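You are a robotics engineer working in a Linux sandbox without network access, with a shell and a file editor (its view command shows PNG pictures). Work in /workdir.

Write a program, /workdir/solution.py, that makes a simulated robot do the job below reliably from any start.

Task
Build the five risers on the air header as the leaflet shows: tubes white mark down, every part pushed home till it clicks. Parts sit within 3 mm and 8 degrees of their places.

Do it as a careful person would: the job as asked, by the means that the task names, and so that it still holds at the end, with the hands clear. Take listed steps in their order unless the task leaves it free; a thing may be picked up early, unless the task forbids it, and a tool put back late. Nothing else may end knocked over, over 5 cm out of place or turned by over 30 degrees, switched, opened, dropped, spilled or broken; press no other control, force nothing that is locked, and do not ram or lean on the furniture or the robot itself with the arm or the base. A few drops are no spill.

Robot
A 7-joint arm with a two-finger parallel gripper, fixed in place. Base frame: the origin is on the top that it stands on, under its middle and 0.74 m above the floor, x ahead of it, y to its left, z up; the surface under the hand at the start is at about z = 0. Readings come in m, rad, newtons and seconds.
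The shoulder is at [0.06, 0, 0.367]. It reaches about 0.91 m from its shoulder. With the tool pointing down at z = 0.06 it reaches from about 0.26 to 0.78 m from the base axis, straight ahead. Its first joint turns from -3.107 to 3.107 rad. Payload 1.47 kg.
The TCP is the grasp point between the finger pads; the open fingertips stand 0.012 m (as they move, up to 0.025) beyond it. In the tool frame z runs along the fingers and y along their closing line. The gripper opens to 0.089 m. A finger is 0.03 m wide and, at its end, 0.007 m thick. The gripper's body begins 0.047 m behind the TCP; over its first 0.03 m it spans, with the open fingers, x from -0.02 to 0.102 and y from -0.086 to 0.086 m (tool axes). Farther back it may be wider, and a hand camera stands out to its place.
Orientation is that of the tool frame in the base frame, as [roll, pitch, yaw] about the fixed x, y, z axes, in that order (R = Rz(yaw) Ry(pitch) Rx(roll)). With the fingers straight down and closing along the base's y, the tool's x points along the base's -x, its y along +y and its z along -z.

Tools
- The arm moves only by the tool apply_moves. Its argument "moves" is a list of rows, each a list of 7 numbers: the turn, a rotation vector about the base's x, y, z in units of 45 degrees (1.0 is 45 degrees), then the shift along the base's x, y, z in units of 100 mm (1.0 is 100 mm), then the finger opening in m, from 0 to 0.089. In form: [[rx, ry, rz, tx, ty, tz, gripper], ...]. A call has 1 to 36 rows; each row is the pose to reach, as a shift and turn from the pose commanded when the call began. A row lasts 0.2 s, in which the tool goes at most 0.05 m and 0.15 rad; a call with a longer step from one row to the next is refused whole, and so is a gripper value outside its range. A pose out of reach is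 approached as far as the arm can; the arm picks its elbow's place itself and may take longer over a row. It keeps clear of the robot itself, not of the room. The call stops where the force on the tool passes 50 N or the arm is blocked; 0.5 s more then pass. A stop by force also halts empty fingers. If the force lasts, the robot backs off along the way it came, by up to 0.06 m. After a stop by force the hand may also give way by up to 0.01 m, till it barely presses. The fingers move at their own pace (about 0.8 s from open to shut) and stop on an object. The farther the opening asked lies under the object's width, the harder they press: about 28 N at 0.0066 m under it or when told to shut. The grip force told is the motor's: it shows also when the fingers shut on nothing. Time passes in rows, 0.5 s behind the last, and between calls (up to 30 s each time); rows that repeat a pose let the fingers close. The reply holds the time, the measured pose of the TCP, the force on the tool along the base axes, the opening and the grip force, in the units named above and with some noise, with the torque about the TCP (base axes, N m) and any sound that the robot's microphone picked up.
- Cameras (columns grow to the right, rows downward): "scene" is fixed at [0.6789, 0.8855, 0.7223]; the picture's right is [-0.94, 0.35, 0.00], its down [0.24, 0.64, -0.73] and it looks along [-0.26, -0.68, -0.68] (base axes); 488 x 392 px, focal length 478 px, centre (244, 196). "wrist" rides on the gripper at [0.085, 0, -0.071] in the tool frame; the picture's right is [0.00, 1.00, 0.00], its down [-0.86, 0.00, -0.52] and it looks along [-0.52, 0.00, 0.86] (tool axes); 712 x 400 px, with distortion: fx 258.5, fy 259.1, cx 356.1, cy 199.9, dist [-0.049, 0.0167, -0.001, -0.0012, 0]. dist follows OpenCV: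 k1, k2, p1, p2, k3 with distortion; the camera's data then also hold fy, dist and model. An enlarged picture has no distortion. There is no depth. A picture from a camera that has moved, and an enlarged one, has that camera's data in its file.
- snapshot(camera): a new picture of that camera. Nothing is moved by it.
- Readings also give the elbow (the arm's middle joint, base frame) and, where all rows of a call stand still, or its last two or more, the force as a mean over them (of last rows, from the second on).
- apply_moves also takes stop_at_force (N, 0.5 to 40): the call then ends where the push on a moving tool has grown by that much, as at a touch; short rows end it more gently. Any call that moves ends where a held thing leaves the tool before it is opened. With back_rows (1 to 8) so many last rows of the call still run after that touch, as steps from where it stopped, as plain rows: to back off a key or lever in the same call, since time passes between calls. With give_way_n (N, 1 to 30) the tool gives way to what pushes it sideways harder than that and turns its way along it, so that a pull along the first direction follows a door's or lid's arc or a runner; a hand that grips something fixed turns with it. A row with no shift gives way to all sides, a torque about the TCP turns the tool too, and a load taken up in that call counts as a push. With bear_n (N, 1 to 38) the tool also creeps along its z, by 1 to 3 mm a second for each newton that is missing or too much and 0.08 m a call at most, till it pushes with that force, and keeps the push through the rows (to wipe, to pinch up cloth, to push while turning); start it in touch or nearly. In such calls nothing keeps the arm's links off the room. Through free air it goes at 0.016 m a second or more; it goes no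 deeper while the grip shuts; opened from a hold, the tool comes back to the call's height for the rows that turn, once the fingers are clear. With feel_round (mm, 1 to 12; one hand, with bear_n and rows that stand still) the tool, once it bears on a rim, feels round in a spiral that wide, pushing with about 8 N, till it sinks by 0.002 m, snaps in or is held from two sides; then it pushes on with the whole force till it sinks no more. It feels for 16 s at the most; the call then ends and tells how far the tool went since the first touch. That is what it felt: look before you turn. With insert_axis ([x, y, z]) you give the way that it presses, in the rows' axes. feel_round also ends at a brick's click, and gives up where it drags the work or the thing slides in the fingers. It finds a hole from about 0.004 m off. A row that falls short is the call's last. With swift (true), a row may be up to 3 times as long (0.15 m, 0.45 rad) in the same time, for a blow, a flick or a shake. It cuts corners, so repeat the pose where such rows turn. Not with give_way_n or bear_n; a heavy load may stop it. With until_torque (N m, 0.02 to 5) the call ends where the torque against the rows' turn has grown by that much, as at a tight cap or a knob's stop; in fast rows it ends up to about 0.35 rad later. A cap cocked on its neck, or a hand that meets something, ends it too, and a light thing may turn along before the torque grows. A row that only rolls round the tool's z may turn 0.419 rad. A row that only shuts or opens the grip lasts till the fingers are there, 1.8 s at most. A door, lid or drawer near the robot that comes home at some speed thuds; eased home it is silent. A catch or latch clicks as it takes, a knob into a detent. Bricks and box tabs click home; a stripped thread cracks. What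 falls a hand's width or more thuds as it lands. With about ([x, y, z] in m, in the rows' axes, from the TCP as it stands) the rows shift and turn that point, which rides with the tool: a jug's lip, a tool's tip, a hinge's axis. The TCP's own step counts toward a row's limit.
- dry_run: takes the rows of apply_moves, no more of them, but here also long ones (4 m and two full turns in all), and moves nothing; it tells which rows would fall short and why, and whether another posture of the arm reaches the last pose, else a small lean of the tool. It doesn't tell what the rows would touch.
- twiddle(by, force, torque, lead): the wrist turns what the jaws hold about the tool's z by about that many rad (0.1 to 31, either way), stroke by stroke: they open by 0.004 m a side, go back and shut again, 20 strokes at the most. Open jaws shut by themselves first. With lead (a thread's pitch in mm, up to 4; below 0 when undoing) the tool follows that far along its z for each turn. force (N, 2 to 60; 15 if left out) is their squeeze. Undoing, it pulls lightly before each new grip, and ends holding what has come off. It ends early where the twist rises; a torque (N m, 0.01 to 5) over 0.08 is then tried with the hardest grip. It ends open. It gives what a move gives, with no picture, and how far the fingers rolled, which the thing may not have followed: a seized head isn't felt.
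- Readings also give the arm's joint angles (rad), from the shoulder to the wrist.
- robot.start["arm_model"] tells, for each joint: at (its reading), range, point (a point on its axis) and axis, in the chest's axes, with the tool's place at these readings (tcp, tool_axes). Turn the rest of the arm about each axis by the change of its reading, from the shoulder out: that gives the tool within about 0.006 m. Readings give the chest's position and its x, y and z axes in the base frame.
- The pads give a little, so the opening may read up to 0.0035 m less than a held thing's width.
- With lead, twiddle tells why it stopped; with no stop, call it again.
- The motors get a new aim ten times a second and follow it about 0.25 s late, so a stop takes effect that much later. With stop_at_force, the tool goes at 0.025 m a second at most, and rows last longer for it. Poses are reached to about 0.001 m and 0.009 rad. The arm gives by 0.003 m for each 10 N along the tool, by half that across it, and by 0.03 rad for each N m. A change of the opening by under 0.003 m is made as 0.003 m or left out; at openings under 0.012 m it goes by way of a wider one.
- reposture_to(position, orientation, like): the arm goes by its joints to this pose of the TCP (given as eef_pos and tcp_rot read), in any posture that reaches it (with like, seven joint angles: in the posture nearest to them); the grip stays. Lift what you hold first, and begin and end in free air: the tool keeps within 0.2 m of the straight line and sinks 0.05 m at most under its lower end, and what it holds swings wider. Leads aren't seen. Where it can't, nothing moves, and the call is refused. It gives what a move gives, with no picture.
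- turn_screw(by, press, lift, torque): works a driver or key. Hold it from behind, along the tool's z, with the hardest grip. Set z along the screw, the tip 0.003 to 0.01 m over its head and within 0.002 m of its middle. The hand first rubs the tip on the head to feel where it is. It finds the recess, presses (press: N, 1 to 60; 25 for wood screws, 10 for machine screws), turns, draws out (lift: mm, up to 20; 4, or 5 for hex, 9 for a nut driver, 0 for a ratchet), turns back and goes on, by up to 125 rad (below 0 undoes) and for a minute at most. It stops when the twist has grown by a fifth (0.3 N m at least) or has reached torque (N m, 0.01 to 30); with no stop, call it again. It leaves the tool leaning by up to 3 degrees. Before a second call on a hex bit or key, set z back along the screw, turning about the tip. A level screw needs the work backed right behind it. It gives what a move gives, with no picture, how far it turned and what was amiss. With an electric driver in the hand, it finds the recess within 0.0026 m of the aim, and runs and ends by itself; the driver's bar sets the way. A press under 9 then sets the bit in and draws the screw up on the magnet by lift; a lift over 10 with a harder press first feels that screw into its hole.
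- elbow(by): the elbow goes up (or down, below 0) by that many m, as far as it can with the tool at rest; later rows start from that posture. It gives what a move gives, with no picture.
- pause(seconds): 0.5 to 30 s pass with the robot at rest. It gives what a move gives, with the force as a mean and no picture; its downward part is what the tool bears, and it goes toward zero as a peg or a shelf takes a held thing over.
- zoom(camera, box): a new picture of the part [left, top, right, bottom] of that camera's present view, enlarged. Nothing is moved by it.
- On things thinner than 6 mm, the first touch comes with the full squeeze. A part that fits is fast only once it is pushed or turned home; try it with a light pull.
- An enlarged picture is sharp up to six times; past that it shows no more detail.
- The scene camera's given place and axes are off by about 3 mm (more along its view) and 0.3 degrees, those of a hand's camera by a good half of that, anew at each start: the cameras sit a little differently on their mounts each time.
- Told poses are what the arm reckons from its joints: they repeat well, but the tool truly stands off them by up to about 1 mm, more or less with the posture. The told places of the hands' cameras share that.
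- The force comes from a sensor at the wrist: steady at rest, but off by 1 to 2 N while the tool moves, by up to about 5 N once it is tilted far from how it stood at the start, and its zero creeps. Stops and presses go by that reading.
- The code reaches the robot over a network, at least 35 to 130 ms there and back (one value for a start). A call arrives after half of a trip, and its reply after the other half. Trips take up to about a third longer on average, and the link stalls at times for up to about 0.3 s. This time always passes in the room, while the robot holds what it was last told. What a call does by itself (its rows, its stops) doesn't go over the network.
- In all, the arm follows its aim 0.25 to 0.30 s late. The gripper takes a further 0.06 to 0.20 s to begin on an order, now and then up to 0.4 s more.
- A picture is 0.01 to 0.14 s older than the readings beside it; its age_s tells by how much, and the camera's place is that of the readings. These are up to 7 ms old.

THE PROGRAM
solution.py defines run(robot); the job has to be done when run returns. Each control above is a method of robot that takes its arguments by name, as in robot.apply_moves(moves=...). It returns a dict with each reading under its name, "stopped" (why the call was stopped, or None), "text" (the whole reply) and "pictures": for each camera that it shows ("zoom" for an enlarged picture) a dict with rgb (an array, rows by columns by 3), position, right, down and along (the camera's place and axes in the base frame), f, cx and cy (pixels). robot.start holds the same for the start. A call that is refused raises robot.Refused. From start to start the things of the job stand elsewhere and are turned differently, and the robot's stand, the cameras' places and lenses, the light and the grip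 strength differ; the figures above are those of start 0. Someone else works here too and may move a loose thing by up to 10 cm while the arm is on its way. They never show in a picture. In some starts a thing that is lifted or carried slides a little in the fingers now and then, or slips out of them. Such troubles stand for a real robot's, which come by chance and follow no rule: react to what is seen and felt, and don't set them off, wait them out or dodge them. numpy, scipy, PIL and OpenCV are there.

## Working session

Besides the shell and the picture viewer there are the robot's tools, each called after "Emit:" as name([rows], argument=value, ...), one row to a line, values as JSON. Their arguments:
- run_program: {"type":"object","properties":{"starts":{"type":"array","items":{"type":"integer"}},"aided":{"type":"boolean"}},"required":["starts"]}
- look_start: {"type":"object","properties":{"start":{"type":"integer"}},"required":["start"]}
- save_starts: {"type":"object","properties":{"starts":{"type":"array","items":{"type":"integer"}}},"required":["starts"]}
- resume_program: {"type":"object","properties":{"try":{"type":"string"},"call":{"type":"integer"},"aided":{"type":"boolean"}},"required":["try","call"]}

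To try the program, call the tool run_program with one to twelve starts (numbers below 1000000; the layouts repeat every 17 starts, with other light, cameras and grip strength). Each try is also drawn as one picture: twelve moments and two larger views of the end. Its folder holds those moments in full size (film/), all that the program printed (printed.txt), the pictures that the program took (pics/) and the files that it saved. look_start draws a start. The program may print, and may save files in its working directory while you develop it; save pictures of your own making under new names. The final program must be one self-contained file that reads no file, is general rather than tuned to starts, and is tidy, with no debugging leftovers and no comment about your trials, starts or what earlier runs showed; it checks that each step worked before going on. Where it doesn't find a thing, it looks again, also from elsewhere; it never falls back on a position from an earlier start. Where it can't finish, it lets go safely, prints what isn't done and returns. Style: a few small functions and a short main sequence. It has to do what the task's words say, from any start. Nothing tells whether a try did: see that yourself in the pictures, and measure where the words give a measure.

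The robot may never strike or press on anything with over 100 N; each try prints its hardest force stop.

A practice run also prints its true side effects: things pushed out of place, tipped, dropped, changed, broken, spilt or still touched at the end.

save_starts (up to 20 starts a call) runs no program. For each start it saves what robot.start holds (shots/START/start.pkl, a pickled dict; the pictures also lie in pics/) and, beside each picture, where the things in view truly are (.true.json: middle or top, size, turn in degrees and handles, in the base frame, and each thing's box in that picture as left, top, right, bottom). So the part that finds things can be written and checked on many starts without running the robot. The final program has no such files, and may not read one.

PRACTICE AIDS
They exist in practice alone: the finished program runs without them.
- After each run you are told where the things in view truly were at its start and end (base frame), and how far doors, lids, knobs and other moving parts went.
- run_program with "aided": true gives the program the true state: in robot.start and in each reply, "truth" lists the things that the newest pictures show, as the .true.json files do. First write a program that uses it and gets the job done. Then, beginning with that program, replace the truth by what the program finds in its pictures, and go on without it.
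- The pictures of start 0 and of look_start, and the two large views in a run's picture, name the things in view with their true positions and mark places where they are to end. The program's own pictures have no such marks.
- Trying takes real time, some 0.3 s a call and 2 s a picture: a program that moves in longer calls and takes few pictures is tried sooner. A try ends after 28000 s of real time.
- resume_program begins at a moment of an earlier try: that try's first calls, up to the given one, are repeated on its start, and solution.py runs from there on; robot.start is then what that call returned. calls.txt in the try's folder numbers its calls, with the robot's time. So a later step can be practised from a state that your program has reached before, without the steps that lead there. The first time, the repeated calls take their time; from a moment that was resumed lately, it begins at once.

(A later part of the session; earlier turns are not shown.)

```bash
cd /workdir; ls src tmp | head -100; wc -l src/*.py; cat mk.sh
```

```text
src:
10_geo.py
20_arm.py
30_things.py
40_robot.py
50_view.py
55_fit.py
58_find.py
60_plan.py
65_shop.py
70_job.py

tmp:
__pycache__
a.png
all.py
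b.png
cal.pkl
common.py
g.py
h.py
h33.py
ins.py
k.py
leaf.pkl
lib.py
m.py
o.py
o1.txt
o2.txt
parts.pkl
parts_old.pkl
planes.pkl
run.py
sc0.png
sc1.png
snap
spot.py
src_033
src_034
src_037
src_038
src_044
sum.py
t.py
t1.py
t10.py
t11.py
t12.py
t13.py
t14.py
t15.py
t16.py
t17.py
t18.py
t19.py
t2.py
t20.py
t21.py
t22.py
t23.py
t24.py
t25.py
t26.py
t27.py
t28.py
t29.out
t29.py
t3.py
t30.py
t31.py
t32.py
t33.py
t34.py
t35.py
t36.py
t37.py
t38.py
t4.py
t5.py
t6.py
t7.py
t8.py
t9.py
v1.py
v2.py
v3.py
v4.py
wr0.png
wr1.png
wr2.png
  161 src/10_geo.py
  236 src/20_arm.py
  119 src/30_things.py
  125 src/40_robot.py
  113 src/50_view.py
  142 src/55_fit.py
  192 src/58_find.py
  199 src/60_plan.py
  208 src/65_shop.py
  337 src/70_job.py
 1832 total
#!/bin/sh
cd /workdir && python - "$@" <<'PY'
import sys,glob
a=sys.argv[1:]
s=''.join(open(f).read() for f in sorted(glob.glob('src/*.py')))+open('dev/hook.py').read()
s=s.replace('DROPRATE',a[0] if a else '0').replace('signal.alarm(4500)','signal.alarm(7000)').replace('RESUMESTATE',repr(open(a[1],'rb').read().hex()) if len(a)>1 else 'None')
open('solution.py','w').write(s)
PY
python -m py_compile solution.py && wc -l solution.py
```

```bash
cd /workdir; cat src/10_geo.py src/20_arm.py src/30_things.py src/40_robot.py
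```

```text
"""Builds the five risers of the leaflet on the air header.

The bench is found in the scene picture and measured with the wrist camera. Each part is then looked at,
picked, checked in the hand, set on its riser and pressed until it clicks. Poses are 4 x 4 matrices in the
base frame; a part's own frame has its origin at the end that goes down and its z along its axis.
"""
import collections
import contextlib
import functools
import itertools
import warnings

import cv2
import numpy as np
from numpy.linalg import inv, norm
from scipy.spatial.transform import Rotation

warnings.filterwarnings('ignore', 'Gimbal lock')
MM = 0.001
X, Y, Z = np.eye(3)
RANDOM = np.random.default_rng(0)


class Setback(Exception):
    """A step did not work; it may work after a new look."""


# ---------------------------------------------------------------- poses and solids

def unit(v):
    return v / (norm(v, axis=-1, keepdims=True) + 1e-12)


def shift(v):
    v = np.asarray(v, float)
    pose = np.tile(np.eye(4), v.shape[:-1] + (1, 1))
    pose[..., :3, 3] = v
    return pose


def turn(axis, angle):
    k = np.zeros((4, 4))
    k[:3, :3] = np.cross(np.eye(3), axis)
    angle = np.asarray(angle, float)[..., None, None]
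    return np.eye(4) + np.sin(angle) * k + (1 - np.cos(angle)) * (k @ k)


def frame(origin, rotation):
    pose = shift(origin)
    pose[..., :3, :3] = rotation
    return pose


def twist(v):
    """The pose for a shift v[:3] and a rotation vector v[3:]."""
    return frame(v[..., :3], Rotation.from_rotvec(v[..., 3:]).as_matrix())


def between(a, b):
    """Shift and rotation vector, in base axes, that take pose a to pose b."""
    rotation = b[..., :3, :3] @ np.swapaxes(a[..., :3, :3], -1, -2)
    return np.concatenate([b[..., :3, 3] - a[..., :3, 3], Rotation.from_matrix(rotation).as_rotvec()], -1)


def is_near(a, b, length, angle):
    step = between(a, b)
    return norm(step[:3]) < length and norm(step[3:]) < angle


def apply(pose, points):
    return points @ np.swapaxes(pose[..., :3, :3], -1, -2) + pose[..., None, :3, 3]


def circle(count):
    return np.arange(count) * 2 * np.pi / count


OTHER, BLUE, RED, GREEN, GOLD, DARK, PALE, UNSEEN = range(8)
STEEL, BORE, BRASS = 7, 8, 9
SOLID = np.dtype([('pose', float, (4, 4)), ('half', float, 3), ('round', bool), ('colour', int)])
NOTHING = np.zeros(0, SOLID)


def box(x0, x1, y0, y1, z0, z1):
    """A box from its bounds in mm."""
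    low, high = MM * np.array([(x0, y0, z0), (x1, y1, z1)])
    return np.array([(shift((low + high) / 2), (high - low) / 2, False, OTHER)], SOLID)


def rod(z0, z1, radius, colour=OTHER, x=0, y=0):
    """A cylinder along z, in mm."""
    middle, half = MM * np.array([(x, y, (z0 + z1) / 2), (radius, radius, (z1 - z0) / 2)])
    return np.array([(shift(middle), half, True, colour)], SOLID)


def join(*solids):
    return np.concatenate(solids)


def moved(pose, solids):
    solids = solids.copy()
    solids['pose'] = pose @ solids['pose']
    return solids


def local(solids, points, weight=1):
    """The x, y and z of n points (directions, with weight 0) in each of m solids' frames, as m x n arrays."""
    back = inv(solids['pose']).astype(np.float32)
    points = points.astype(np.float32).T
    return [back[:, i, :3] @ points + weight * back[:, i, 3:] for i in range(3)]


def distances(solids, points):
    """Signed distances from each solid (rows) to each point (columns)."""
    x, y, z = local(solids, points)
    half, is_round = solids['half'].astype(np.float32), solids['round'][:, None]
    a = np.where(is_round, np.sqrt(x * x + y * y), np.abs(x)) - half[:, 0:1]
    b = np.where(is_round, a * 0 - 1, np.abs(y) - half[:, 1:2])
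    c = np.abs(z) - half[:, 2:3]
    outside = np.sqrt(sum(np.maximum(d, 0) ** 2 for d in (a, b, c)))
    return outside + np.minimum(np.maximum(np.maximum(a, b), c), 0)


def clearance(solids, poses, balls, horizon=0.03):
    """For each pose, the least gap between the solids and the balls (x, y, z, radius) that ride with it."""
    middle = balls[:, :3].mean(0, keepdims=True)
    reach = (norm(balls[:, :3] - middle, axis=1) + balls[:, 3]).max()
    flat = poses.reshape(-1, 4, 4)
    gaps = np.full(len(flat), horizon)
    for i in range(0, len(flat), 100):
        near = distances(solids, apply(flat[i:i + 100], middle)[:, 0]) < reach + horizon
        which = i + np.flatnonzero(near.any(0))
        if len(which):
            gap = distances(solids[near.any(1)], apply(flat[which], balls[:, :3]).reshape(-1, 3)).min(0)
            gaps[which] = np.minimum(horizon, (gap.reshape(len(which), -1) - balls[:, 3]).min(1))
    return gaps.reshape(poses.shape[:-2])


def cast(rods, eyes, rays):
    """Range to, and colour of, the first cylinder that each ray meets."""
    (x, y, z), (u, v, w) = local(rods, eyes), local(rods, rays, 0)
    radius, half = rods['half'].astype(np.float32).T[::2, :, None]
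    flat = u * u + v * v + 1e-12
    middle = -(x * u + y * v) / flat
    room = (radius ** 2 - (x + middle * u) ** 2 - (y + middle * v) ** 2) / flat
    width, w = np.sqrt(np.maximum(room, 0)), np.where(np.abs(w) < 1e-6, np.float32(1e-6), w)
    enter = np.maximum(middle - width, -z / w - half / np.abs(w))
    leave = np.minimum(middle + width, -z / w + half / np.abs(w))
    enter[(room < 0) | (enter > leave)] = np.inf
    depth = enter.min(0)
    return depth, np.where(np.isfinite(depth), rods['colour'][enter.argmin(0)], OTHER)


def hull_points(solids):
    """Points round both ends of each solid."""
    ring = np.c_[np.cos(circle(16)), np.sin(circle(16))]
    square = ring / np.abs(ring).max(1, keepdims=True)
    ends = [np.r_[np.c_[shape, -np.ones(16)], np.c_[shape, np.ones(16)]] for shape in (square, ring)]
    return apply(solids['pose'], np.array(ends)[solids['round'].astype(int)] * solids['half'][:, None])


# ---------------------------------------------------------------- the arm's shape and kinematics

SHOULDER, UPPER_ARM = np.array([0.06, 0, 0.367]), np.array([0.0525, 0, 0.293])
FOREARM, WRIST = np.array([-0.0775, 0, 0.3425]), np.array([-0.076, 0, 0.2468])
FULL_STRETCH, HALF_TURN = 0.646, turn(Z, np.pi)
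LOW = np.array([-2.9, -1.9, -2.9, 0.6, -2.85, -1.4, -2.85])
HIGH = np.array([2.9, 1.9, 2.9, 2.9, 2.85, 2.4, 2.85])
LINK_BALLS = [(link, MM * np.array(balls)) for link, balls in {
    1: [(0, 0, 180, 50)],
    2: [(-52, 0, -100, 50), (-30, 55, -70, 44), (0, 55, 0, 48), (0, 10, 0, 50), (0, -30, 0, 50)],
    3: [(0, -70, 0, 48), (-35, -68, 42, 44), (-70, -65, 85, 44), (-77, 0, 105, 48), (-77, 0, 150, 46)],
    4: [(0, 0, -150, 44), (0, -28, -118, 40), (0, -55, -85, 38), (0, -55, -42, 40), (0, -55, 0, 42)],
    5: [(0, -15, 0, 44), (0, 40, 0, 44), (-38, 32, 0, 42), (-76, 25, 0, 42), (-76, 0, -5, 45), (-76, 0, 30, 45),
        (-76, 0, 62, 45), (-76, 0, 92, 45)]}.items()]
STAND = join(box(-140, 139, -130, 213, 65, 101), rod(0, 66, 113), rod(100, 425, 62, x=60),
             rod(100, 1400, 35, x=-90, y=170))
PAD_LENGTH, PAD_HALF_WIDTH, FULL_OPENING = 0.038, 0.0155, 0.089


def fingertip(opening):
    """How far the fingertips stand beyond the TCP."""
    return np.sqrt(0.055 ** 2 - (opening / 2 - 0.009) ** 2) - 0.030


def finger_balls(opening):
    """Balls that fill both fingers up to their knuckles."""
    finger = [(x, y, 0, 0) for x in (-15.5, 0, 15.5) for y in (0, 7)]
    finger += [(x, 3.5, -3.5, 3.5) for x in (-12, -6, 0, 6, 12)]
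    finger += [(x, 3.5, z, 3.5) for x in (-12, 12) for z in (-10, -17, -25, -34)]
    finger += [(x, 7, z, 7) for x in (-6, 6) for z in (-14, -23, -32)]
    finger += [(x, 9, -44, 9) for x in (-7, 7)]
    finger = MM * np.array(finger) + (0, opening / 2, fingertip(opening), 0)
    return np.r_[finger, finger * (1, -1, 1, 1)]


def hand_shape(opening):
    """Boxes round what the wrist camera sees of the hand."""
    near, tip = opening / 2 / MM, fingertip(opening) / MM
    finger = join(box(-16, 16, near, near + 14, tip - 40, tip), box(-16, 16, near - 6, near + 20, tip - 54, tip - 36),
                  box(-14, 14, 20, near + 42, -60, tip - 45))
    return join(finger, moved(HALF_TURN, finger), box(-24, 24, -52, 52, -70, -46))


def palm_balls(opening):
    """Balls that fill the finger linkage, the gripper's body and the camera."""
    wide = np.interp(opening, (0.012, 0.030, 0.089), (58, 65, 86))
    side = [(0, wide - 10, z, 13) for z in (-50, -68)] + [(0, (wide + opening / MM / 2) / 2, -35, 13)]
    side += [(x, y, -56, 12) for x in (-13, 14) for y in (0, 21, 42)] + [(0, 0, -56, 12), (0, 22, -56, 12)]
    side += [(0, y, -80, 29) for y in (0, 28)] + [(x, 24, z, 31) for x in (-12, 3) for z in (-112, -138)]
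    side += [(-48, 8, z, 18) for z in (-87, -108)]
    side += [(91, 0, -84, 23), (68, 0, -97, 12), (48, 0, -108, 12)]
    side = MM * np.array(side)
    return np.unique(np.r_[side, side * (1, -1, 1, 1)], axis=0)


def links(q):
    """Frames of the six links and of the tool, for joint angles q[..., 7]."""
    frames, pose = [], shift(SHOULDER)
    for joint, offset in enumerate((0 * Z, 0 * Z, UPPER_ARM, 0 * Z, 0 * Z, 0 * Z, 0 * Z)):
        before = {4: FOREARM, 6: WRIST}.get(joint, 0 * Z)
        pose = pose @ shift(before) @ turn((Z, Y)[joint % 2], q[..., joint]) @ shift(offset)
        frames.append(pose)
    return frames[:6] + [pose @ HALF_TURN]


def jacobian(frames):
    tool = frames[6][..., :3, 3]
    pivots = [frames[i][..., :3, 3] for i in (0, 1, 1, 3, 4, 5, 6)]
    axes = [frames[i][..., :3, (2, 1)[i % 2]] for i in range(7)]
    return np.stack([np.concatenate([np.cross(a, tool - p), a], -1) for a, p in zip(axes, pivots)], -1)


def allowed(q):
    return ((q > LOW) & (q < HIGH)).all(-1)


def postures(pose, count=40):
    """Joint angles that reach a tool pose, one set for each of many angles of the last joint."""
    def about(axis, angle):
        return turn(axis, angle)[..., :3, :3]

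    def within(rotation, v):
        return np.einsum('nji,nj->ni', rotation, v)

    q7, branch = np.repeat(np.linspace(LOW[6], HIGH[6], count), 2), np.tile([1, -1], count)
    hand = (pose @ HALF_TURN)[:3, :3] @ about(Z, -q7)
    span = pose[:3, 3] - hand @ WRIST - SHOULDER
    bend = ((span ** 2).sum(1) - UPPER_ARM @ UPPER_ARM - FOREARM @ FOREARM) / 2
    with np.errstate(invalid='ignore'):
        q4 = np.arccos(unit(UPPER_ARM) @ unit(FOREARM)) + np.arccos(bend / norm(UPPER_ARM) / norm(FOREARM))
        seen4, seen6 = about(Y, -q4) @ UPPER_ARM + FOREARM, within(hand, span)
        q6 = branch * np.arccos(seen4[:, 2] / np.hypot(seen6[:, 0], seen6[:, 2])) - np.arctan2(seen6[:, 0], seen6[:, 2])
    q6 = (q6 + np.pi) % (2 * np.pi) - np.pi
    wrist = hand @ about(Y, -q6)
    seen5 = within(wrist, span)
    q5 = np.arctan2(-seen5[:, 1] / seen4[:, 0], seen5[:, 0] / seen4[:, 0])
    arm = wrist @ about(Z, -q5) @ about(Y, -q4)
    q = [np.c_[np.arctan2(s * arm[:, 1, 2], s * arm[:, 0, 2]), s * np.arccos(np.clip(arm[:, 2, 2], -1, 1)),
               np.arctan2(s * arm[:, 2, 1], -s * arm[:, 2, 0]), q4, q5, q6, q7] for s in (1, -1)]
    q = np.concatenate(q)
    return q[allowed(q)]


def follow(q, pose):
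    """Where the joints go when the tool moves straight to a nearby pose; NaN where they can't follow."""
    start = q
    for _ in range(4):
        frames = links(q)
        j, error = jacobian(frames), between(frames[6], pose)
        jt = np.swapaxes(j, -1, -2)
        q = q + (jt @ np.linalg.solve(j @ jt + 1e-5 * np.eye(6), error[..., None]))[..., 0]
    good = (np.abs(error).max(-1) < 0.002) & (np.abs(q - start).max(-1) < 0.6) & allowed(q)
    return q, good


def self_clearance(frames):
    """Least gap between the hand and the upper arm."""
    hand = apply(frames[6], MM * np.array([(0, 0, -20), (0, 0, -100), (70, 0, -85)]))
    upper = apply(frames[1], MM * np.array([(0, 50, 0), (0, 30, 120), (0, 0, 200), (50, 0, 290)]))
    return norm(hand[..., None, :] - upper[..., None, :, :], axis=-1).min((-1, -2)) - 0.13


def arm_clearance(solids, frames, shape=LINK_BALLS):
    """Least gap between the solids and the balls that ride with each link."""
    return np.min([clearance(solids, frames[link], balls) for link, balls in shape], 0)


def hand_clearance(solids, poses, opening):
    fingers, palm = (clearance(solids, poses, balls(opening)) for balls in (finger_balls, palm_balls))
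    return np.minimum(fingers, palm - 0.003)


def awkwardness(q):
    """A cost that prefers a high elbow, a bent wrist and joints away from their limits."""
    near_limit = np.maximum(0, 0.5 - np.minimum(q - LOW, HIGH - q)).sum(-1)
    elbow = links(q)[2][..., 2, 3]
    return (4 * (0.66 - elbow) + 2 * near_limit + 0.5 * np.clip(0.4 - q[..., 5], 0, 1)
            + 0.6 * np.maximum(0, np.abs(q[..., 0]) - 1.5) + 1.5 * np.clip(-q[..., 1] - 0.5, 0, 1))


def reach(solids, path, now):
    """The best joint angles for each of a few nearby tool poses, and their cost; None if there are none."""
    q = postures(path[0])
    track = [q]
    for pose in path[1:]:
        if len(q):
            q, good = follow(track[-1], pose)
            track = [earlier[good] for earlier in track + [q]]
            q = track[-1]
    if not len(q):
        return None
    track = np.stack(track, 1)
    gap = np.minimum(arm_clearance(solids, links(track)), self_clearance(links(track))).clip(max=0.03).min(1)
    cost = awkwardness(track).max(1) + 0.12 * np.abs(track[:, 0] - now).sum(1) + 30 * (0.03 - gap)
    best = np.argmin(np.where(gap > 0.008, cost, np.inf))
    return (track[best], cost[best]) if gap[best] > 0.008 else None


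class Passage:
    """The room for the arm, as balls that ride with its links, on its way between two postures."""

    def __init__(self, solids, shape, start, goal):
        self.shape, self.ends = shape, np.array([start, goal])
        nearest = np.min([(distances(solids, apply(links(q)[link], balls[:, :3])) - balls[:, 3]).min(1)
                          for q in self.ends for link, balls in shape], 0)
        ranks = np.digitize(nearest, (-0.004, 0.002, 0.01, 0.025))
        self.groups = [solids[ranks == rank] for rank in set(ranks)]
        self.least = np.minimum(self.gaps(self.ends) - 0.001, 0.7 * self.gaps(self.ends))

    def gaps(self, q):
        """The gaps to the arm itself and to the solids, which are grouped by how near they are at the ends."""
        frames = links(q)
        to_solids = [arm_clearance(group, frames, self.shape) for group in self.groups]
        return np.stack([self_clearance(frames), *to_solids], -1)

    def free_part(self, a, b):
        """The farthest point towards b that a leads to; a gap that is narrow at an end must widen from there."""
        q = np.linspace(a, b, 2 + int(norm(b - a) / 0.035))
        from_ends = norm(q[:, None] - self.ends, axis=-1, keepdims=True)
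        needed = np.minimum(0.02, (self.least + from_ends * np.maximum(0.02, -5 * self.least)).min(1))
        for i in range(0, len(q), 24):
            blocked = np.flatnonzero((self.gaps(q[i:i + 24]) < needed[i:i + 24]).any(1))
            if len(blocked):
                return q[max(0, i + blocked[0] - 3)]
< truncated lines 346-377 >
...for a, b in zip(corners, corners[1:])
                for q in np.linspace(a, b, 2 + int(norm(b - a) / 0.6))[:-1]] + corners[-1:]

        def cost(a, b):
            hand = links(np.linspace(a, b, 7)[1::2])[6][..., :3, 3]
            share = np.clip((hand[..., :2] - first) @ unit(last - first), 0, norm(last - first))
            aside = norm(hand[..., :2] - first - share[..., None] * unit(last - first), axis=-1)
            length = norm(b - a, axis=-1)
            return length * (0.12 * length + (np.maximum(0.09, hand[..., 2]) + np.maximum(0.04, aside)).mean(0))

        for spread, i in itertools.product(np.linspace(0.12, 0.04, 14), range(1, len(path) - 1)):
            before, after = path[i - 1], path[i + 1]
            tried = np.clip(path[i] + spread * RANDOM.normal(size=(150, 7)) * RANDOM.random((150, 1)), LOW, HIGH)
            tried[0] = path[i]
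            costs = cost(before, tried) + cost(tried, after)
            tried = tried[np.argsort(costs)[:min(20, (costs < costs[0] - 0.0005).sum())]]
            roomy = tried[self.gaps(tried).min(1) > 0.02][:2] if len(tried) else []
            path[i] = next((q for q in roomy if self.is_free(before, q, after)), path[i])
        return path


# ---------------------------------------------------------------- the workplace and the parts

def collar(length=None):
    """The blue push-in end of a fitting: its lower one, or the upper one of a fitting of that length."""
    end = join(rod(0.6, 2.4, 10.25, BLUE), rod(0, 3, 9.65, BLUE), rod(-0.02, 1, 6.3, BORE), rod(3, 5, 9.3, STEEL))
    return end if length is None else moved(shift(length * MM * Z) @ turn(X, np.pi), end)


def tube(length):
    return join(rod(0.8, 16, 6.35, BLUE), rod(16, 18, 6.35, PALE), rod(18, length - 0.8, 6.35, BLUE),
                rod(0, length, 5.6, BLUE), rod(-0.02, length + 0.02, 4.2, BORE))


def sideways(height, *rods):
    """Rods that stand out to the front of a fitting."""
    return moved(shift(height * MM * Z) @ turn(X, np.pi / 2), join(*rods))


class Kind:
    """A kind of part, in mm.

    grips are the round stretches (from, to, width) that the fingers may hold, sink is how far the part overlaps
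    the one below, lean the tilt of its axis when it lies, mark the height of a white mark that tells its ends
    apart, and beacons the colours and heights by which it is first noticed.
    """

    def __init__(self, name, length, body, grips, handle=NOTHING, sink=16, lean=90, mark=None, beacons=((BLUE, 1.5),)):
        self.name, self.body, self.grips, self.handle, self.beacons = name, body, MM * np.array(grips), handle, beacons
        self.length, self.sink, self.lean, self.mark = length * MM, sink * MM, np.radians(lean), mark and mark * MM
        self.radius = body['half'][:, 0].max()
        self.rods, self.hull = join(body, handle), join(rod(0, length, self.radius / MM), handle)
        self.middle = shift(self.length / 2 * Z)
        self.end_for_end = self.middle @ turn(Y, np.pi) @ inv(self.middle)

    def resting(self, headings):
        """Poses on the level z = 0, in three groups: lying at these headings, upright and upside down."""
        groups = turn(Z, headings) @ turn(Y, -self.lean), turn(Y, [0]), turn(Y, [np.pi])
        return [shift(-apply(poses[0], hull_points(self.body))[..., 2].min() * Z) @ poses for poses in groups]


class Part:
    """A part is racked, resting, propped, held, seated on its riser, or fast; misses counts its failures to go in."""

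    def __init__(self, kind, pose, state='resting'):
        self.kind, self.pose, self.state, self.misses = kind, pose, state, 0

    @property
    def rods(self):
        return moved(self.pose, self.kind.rods)

    @property
    def middle(self):
        return (self.pose @ self.kind.middle)[:3, 3]

    def distance(self, other):
        return norm(self.middle - other.middle)

    def is_like(self, other, within):
        return self.kind is other.kind and self.distance(other) < within and self.pose[:3, 2] @ other.pose[:3, 2] > 0.95

    def skin(self, pose):
        """Balls of no size all over the part, in the frame of a pose."""
        hull = hull_points(moved(inv(pose) @ self.pose, self.kind.hull))
        points = np.linspace(hull[:, :16:2], hull[:, 16::2], 4).reshape(-1, 3)
        return np.c_[points, np.zeros(len(points))]


KINDS = {kind.name: kind for kind in (
    Kind('short tube', 52, tube(52), [(0, 52, 12.7)], mark=17, beacons=((BLUE, 10), (BLUE, 26))),
    Kind('long tube', 78, tube(78), [(0, 78, 12.7)], mark=17, beacons=((BLUE, 10), (BLUE, 39))),
    Kind('green valve', 50, join(collar(), rod(5, 19, 10.4, STEEL), rod(19, 31, 10.4, GREEN), rod(31, 45, 10.4, STEEL),
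                                 collar(50)), [(1, 49, 20.8)], mark=23),
    Kind('red valve', 56, join(collar(), rod(5, 51, 10.4, DARK), collar(56)), [(1, 55, 20.8)],
         join(sideways(28, rod(5, 13, 7.5, DARK), rod(13, 15, 7, RED)), rod(14, 42, 3.2, RED, y=-17.7),
              rod(14, 42, 3.2, RED, y=-19.7))),
    Kind('white valve', 50, join(collar(), rod(5, 45, 10.4, PALE), collar(50)), [(1, 49, 20.8)],
         sideways(25, rod(5, 14, 5, BRASS), rod(16.3, 22.7, 6.9, BRASS))),
    Kind('coupler', 60, join(collar(), rod(5, 21.5, 10.4, STEEL), rod(21.5, 35, 8.8, STEEL), rod(35, 57, 9.7, STEEL),
                             rod(57, 60, 9.2, RED), rod(59, 60.02, 6, BORE)), [(35, 57, 19.4), (1, 21.5, 20.8)],
         beacons=((BLUE, 1.5), (RED, 58.5))),
    Kind('end cap', 26, join(collar(), rod(5, 26, 10.4, DARK)), [(1, 26, 20.8)]),
    Kind('silencer', 52, join(collar(), rod(5, 21, 10.4, DARK), rod(21, 31, 9.1, GOLD), rod(31, 41, 8.4, GOLD),
                              rod(41, 50, 7.7, GOLD), rod(50, 52, 6.4, GOLD)), [(1, 21, 20.8)], lean=95),
    Kind('gauge', 44, join(collar(), rod(5, 26, 10.4, STEEL), rod(26, 44, 21, DARK), rod(43, 44.02, 19, PALE)),
         [(26, 44, 42), (1, 26, 20.8)], lean=67, beacons=((BLUE, 1.5), (PALE, 44))),
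    Kind('dust plug', 19, join(rod(0, 1, 4.5, GOLD), rod(1, 8, 5.45, GOLD), rod(8, 18, 8.75, GOLD),
                               rod(18, 19, 7.8, GOLD)), [(8, 19, 17.5)], sink=8, beacons=((GOLD, 12),)))}
RISERS = [('short tube', 'green valve', 'short tube', 'gauge'),
          ('long tube', 'red valve', 'short tube', 'coupler', 'dust plug'),
          ('long tube', 'end cap'),
          ('long tube', 'red valve', 'short tube', 'coupler', 'dust plug'),
          ('short tube', 'white valve', 'short tube', 'silencer')]

PORTS = [shift((x, 0, 0.052)) for x in (-0.14, -0.07, 0, 0.07, 0.14)]
RACK = [(kind, shift((x, y, 0.005))) for kind, y in (('short tube', -0.03), ('short tube', 0.015), ('long tube', 0.06))
        for x in (-0.2215, -0.2615, -0.3015)]
SEATED, NEARLY_HOME = shift(0.0015 * Z), shift(0.003 * Z)
PORT = Kind('port', 5, collar(5), [])
RACK_TOP = join(*[moved(slot, rod(-5, 11, 20)) for _, slot in RACK])
PORT_COLLARS = join(*[moved(port, collar(0)) for port in PORTS])
HEADER = join(box(-165, 165, -15, 15, 0, 32), box(100, 120, -40, 40, 0, 12), box(-120, -100, -40, 40, 0, 12),
              moved(shift(0.016 * Z) @ turn(Y, np.pi / 2), join(rod(-175, 174, 9.5), rod(-196, -175, 6.5))),
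              *[moved(port, join(rod(-20, -3, 12.5), rod(-3, 0, 10.3))) for port in PORTS])
BOARDS = join(box(-322, -200, -50, 80, 0, 16), box(195, 384, -43, 97, 0, 10))
PEGS = join(*[rod(10, 20.5, 11 if x < 300 and y < 0 else 6, x=x, y=y)
              for x in (208.5, 262.5, 316.5, 370.5) for y in (-27.5, 27.5, 82.5) if (x, y) != (262.5, 27.5)])
TABLE = box(-1500, 1500, -1500, 1500, -200, 0)
CLUTTER = box(-1500, 1500, -1500, 1500, -200, 25)
VANTAGES = [(0, -0.05), (0, 0.12), (0.33, 0.14), (0.33, -0.12), (0.16, 0),
            (-0.25, -0.1), (-0.3, 0.15), (0.15, -0.2), (0.25, 0.3), (0.5, -0.1), (0.5, 0.2), (-0.5, 0)]
WORKTOP = box(-600, 800, -320, 500, -100, 100)
ROOM = join(box(440, 630, -50, 105, 0, 25), box(560, 940, 220, 420, 0, 350), box(800, 950, -60, 80, 0, 150),
            box(-190, 1500, 420, 600, 280, 360), box(-1500, 1500, 510, 700, 0, 2000),
            box(-1200, -950, -1500, 1500, 0, 2000), box(-700, -450, -650, -380, 0, 120))
CARD = turn(X, -np.pi / 6)
LEAFLET = join(moved(CARD, box(-218, 218, -6, 10, 0, 314)), box(-218, 218, 0, 200, 0, 4),
               box(-218, 218, 150, 205, 0, 265))


# ---------------------------------------------------------------- moving the robot

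class Arm:
    """The robot's controls, with poses as matrices."""

    def __init__(self, robot):
        self.robot, self.clicks, self.opening, self.load = robot, 0, FULL_OPENING, None
        self.note(robot.start)
        pictures = robot.start['pictures']
        self.sizes = {camera: np.array(picture['rgb'].shape[1::-1]) for camera, picture in pictures.items()}
        self.focal = pictures['wrist']['f']
        self.camera = inv(self.pose) @ camera_pose(pictures['wrist'])

    def note(self, reply):
        """Takes in a reply; the part in the hand, if any, moves along."""
        pose = frame(reply['eef_pos'], Rotation.from_euler('xyz', reply['tcp_rot']).as_matrix())
        if self.load:
            self.load.pose = pose @ inv(self.pose) @ self.load.pose
        self.reply, self.q, self.pose = reply, np.array(reply['joint angles']), pose
        self.clicks += any('heard' in line and 'snap' in line for line in reply['text'].splitlines())
        if self.load and (reply['opening'] < 0.005 or 'left the tool' in (reply['stopped'] or '')):
            self.load = None
            raise Setback('the part slipped out of the fingers')
        return reply

    def nudge(self, step, rest=0, pace=0.04, **options):
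        """Shifts and turns the tool by step, in rows of at most pace, and rests there for some rows."""
        count = int(np.ceil(max(1e-6, norm(step[:3]) / pace, norm(step[3:]) / 0.14)))
        shares = np.minimum(1, np.arange(1, count + rest + 1) / count)
        rows = [[*(share * step[3:] * 4 / np.pi).tolist(), *(share * step[:3] * 10).tolist(), float(self.opening)]
                for share in shares]
        return self.note(self.robot.apply_moves(moves=rows, **options))

    def move(self, pose, **options):
        return self.nudge(between(self.pose, pose), **options)

    def grip(self, opening):
        self.opening = min(opening, FULL_OPENING)
        return self.nudge(np.zeros(6))['opening']

    def force(self):
        return np.array(self.nudge(np.zeros(6), rest=1)['mean force'])

    def swing(self, q, pose):
        position, angles = pose[:3, 3].tolist(), Rotation.from_matrix(pose[:3, :3]).as_euler('xyz').tolist()
        reply = self.note(self.robot.reposture_to(position=position, orientation=angles, like=q.tolist()))
        if reply['stopped']:
            raise Setback(reply['stopped'])

    def trace(self, corners, pose):
        """Follows a joint-space path in short swings; False if the arm refuses or strays from it."""
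        for a, b in zip(corners, corners[1:]):
            done, stride = 0, 1 / max(1, np.ceil(np.abs(b - a).max() / 0.6))
            while done < 1:
                for share in np.minimum(1, done + stride * np.array([1.0001, 0.5, 0.25, 1.3])):
                    q = a + share * (b - a)
                    try:
                        self.swing(q, pose if b is corners[-1] and share == 1 else links(q)[6])
                        break
                    except self.robot.Refused:
                        continue
                else:
                    return False
                done = share
                if np.abs(links(self.q)[3] - links(q)[3]).max() > 0.12:
                    return False
        return True

    def travel(self, solids, q, pose):
        """Takes the arm and its load round the solids to a posture, and lets it come to rest."""
        opening = self.reply['opening']
        shape = LINK_BALLS + [(6, finger_balls(opening)), (6, palm_balls(opening) + (0, 0, 0, 0.003))]
        shape += [(6, self.load.skin(self.pose))] if self.load else []
        for _ in range(4):
            passage = Passage(join(solids, CLUTTER), shape, self.q, q)
            corners = passage.low_route() if self.load else passage.route()
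            if self.trace(corners, pose) or is_near(self.pose, pose, 0.004, 0.02):
                return self.nudge(np.zeros(6))
        raise Setback('the arm would not take the way planned')

    def picture(self, camera, middle, zoom):
        """An enlarged picture round a point, given as shares of the camera's width and height."""
        half = 0.5 / zoom
        middle = np.clip(middle, half, 1 - half)
        bounds = np.r_[middle - half, middle + half] * np.tile(self.sizes[camera] - 0.01, 2)
        picture = self.robot.zoom(camera=camera, box=np.maximum(bounds, 0).tolist())['pictures']['zoom']
        view = View(picture, self.pose @ self.camera if camera == 'wrist' else camera_pose(picture))
        view.explain(moved(self.pose, hand_shape(self.reply['opening'])), 0)
        return view

    def close_up(self, point, width):
        """A wrist picture that spans about width at a point."""
        x, y, z = apply(inv(self.pose @ self.camera), point[None])[0]
        size = self.sizes['wrist']
        zoom = np.clip(size[1] * z / self.focal / width, 1, 6)
        return self.picture('wrist', 0.5 + self.focal * np.array([x, y]) / z / size, zoom)

    def panorama(self):
        """All that the wrist camera sees, in four enlarged pictures."""
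        return [self.picture('wrist', np.array(middle), 2) for middle in itertools.product((0.25, 0.75), repeat=2)]

    def overlook(self, solids, point, distance, lean, earlier=()):
        """Takes the wrist camera to look at a point, in as different a way from earlier tool poses as is easy."""
        poses = np.array([shift(point) @ turn(Z, side) @ turn(Y, tilt) @ turn(Z, roll - side) @ turn(X, np.pi)
                          @ shift(-distance * Z) @ inv(self.camera)
                          for tilt in (lean, lean + 0.35) for side in circle(8) for roll in circle(8)])
        eyes = (poses @ self.camera)[:, :3, 3]
        sight = shift(point + np.linspace(0.3, 1, 12)[:, None, None] * (eyes - point))
        poses = poses[(clearance(solids, sight, np.zeros((1, 4))).min(0) > 0.012)
                      & (hand_clearance(solids, poses, self.opening) > 0.02)]
        options = []
        for pose in poses[RANDOM.permutation(len(poses))]:
            found = reach(solids, [pose], self.q)
            if found:
                steps = [between(other @ self.camera, pose @ self.camera) for other in earlier]
                novelty = min([min(1.6, norm(step[3:])) + 8 * norm(step[:3]) for step in steps], default=0)
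                aslant = norm((pose @ self.camera)[:2, 2])
                options.append((found[1] - 1.5 * novelty + 2 * aslant, found[0][0], pose))
            if len(options) == 40:
                break
        if not options:
            raise Setback('no place to look from')
        self.travel(solids, *min(options, key=lambda option: option[0])[1:])
```

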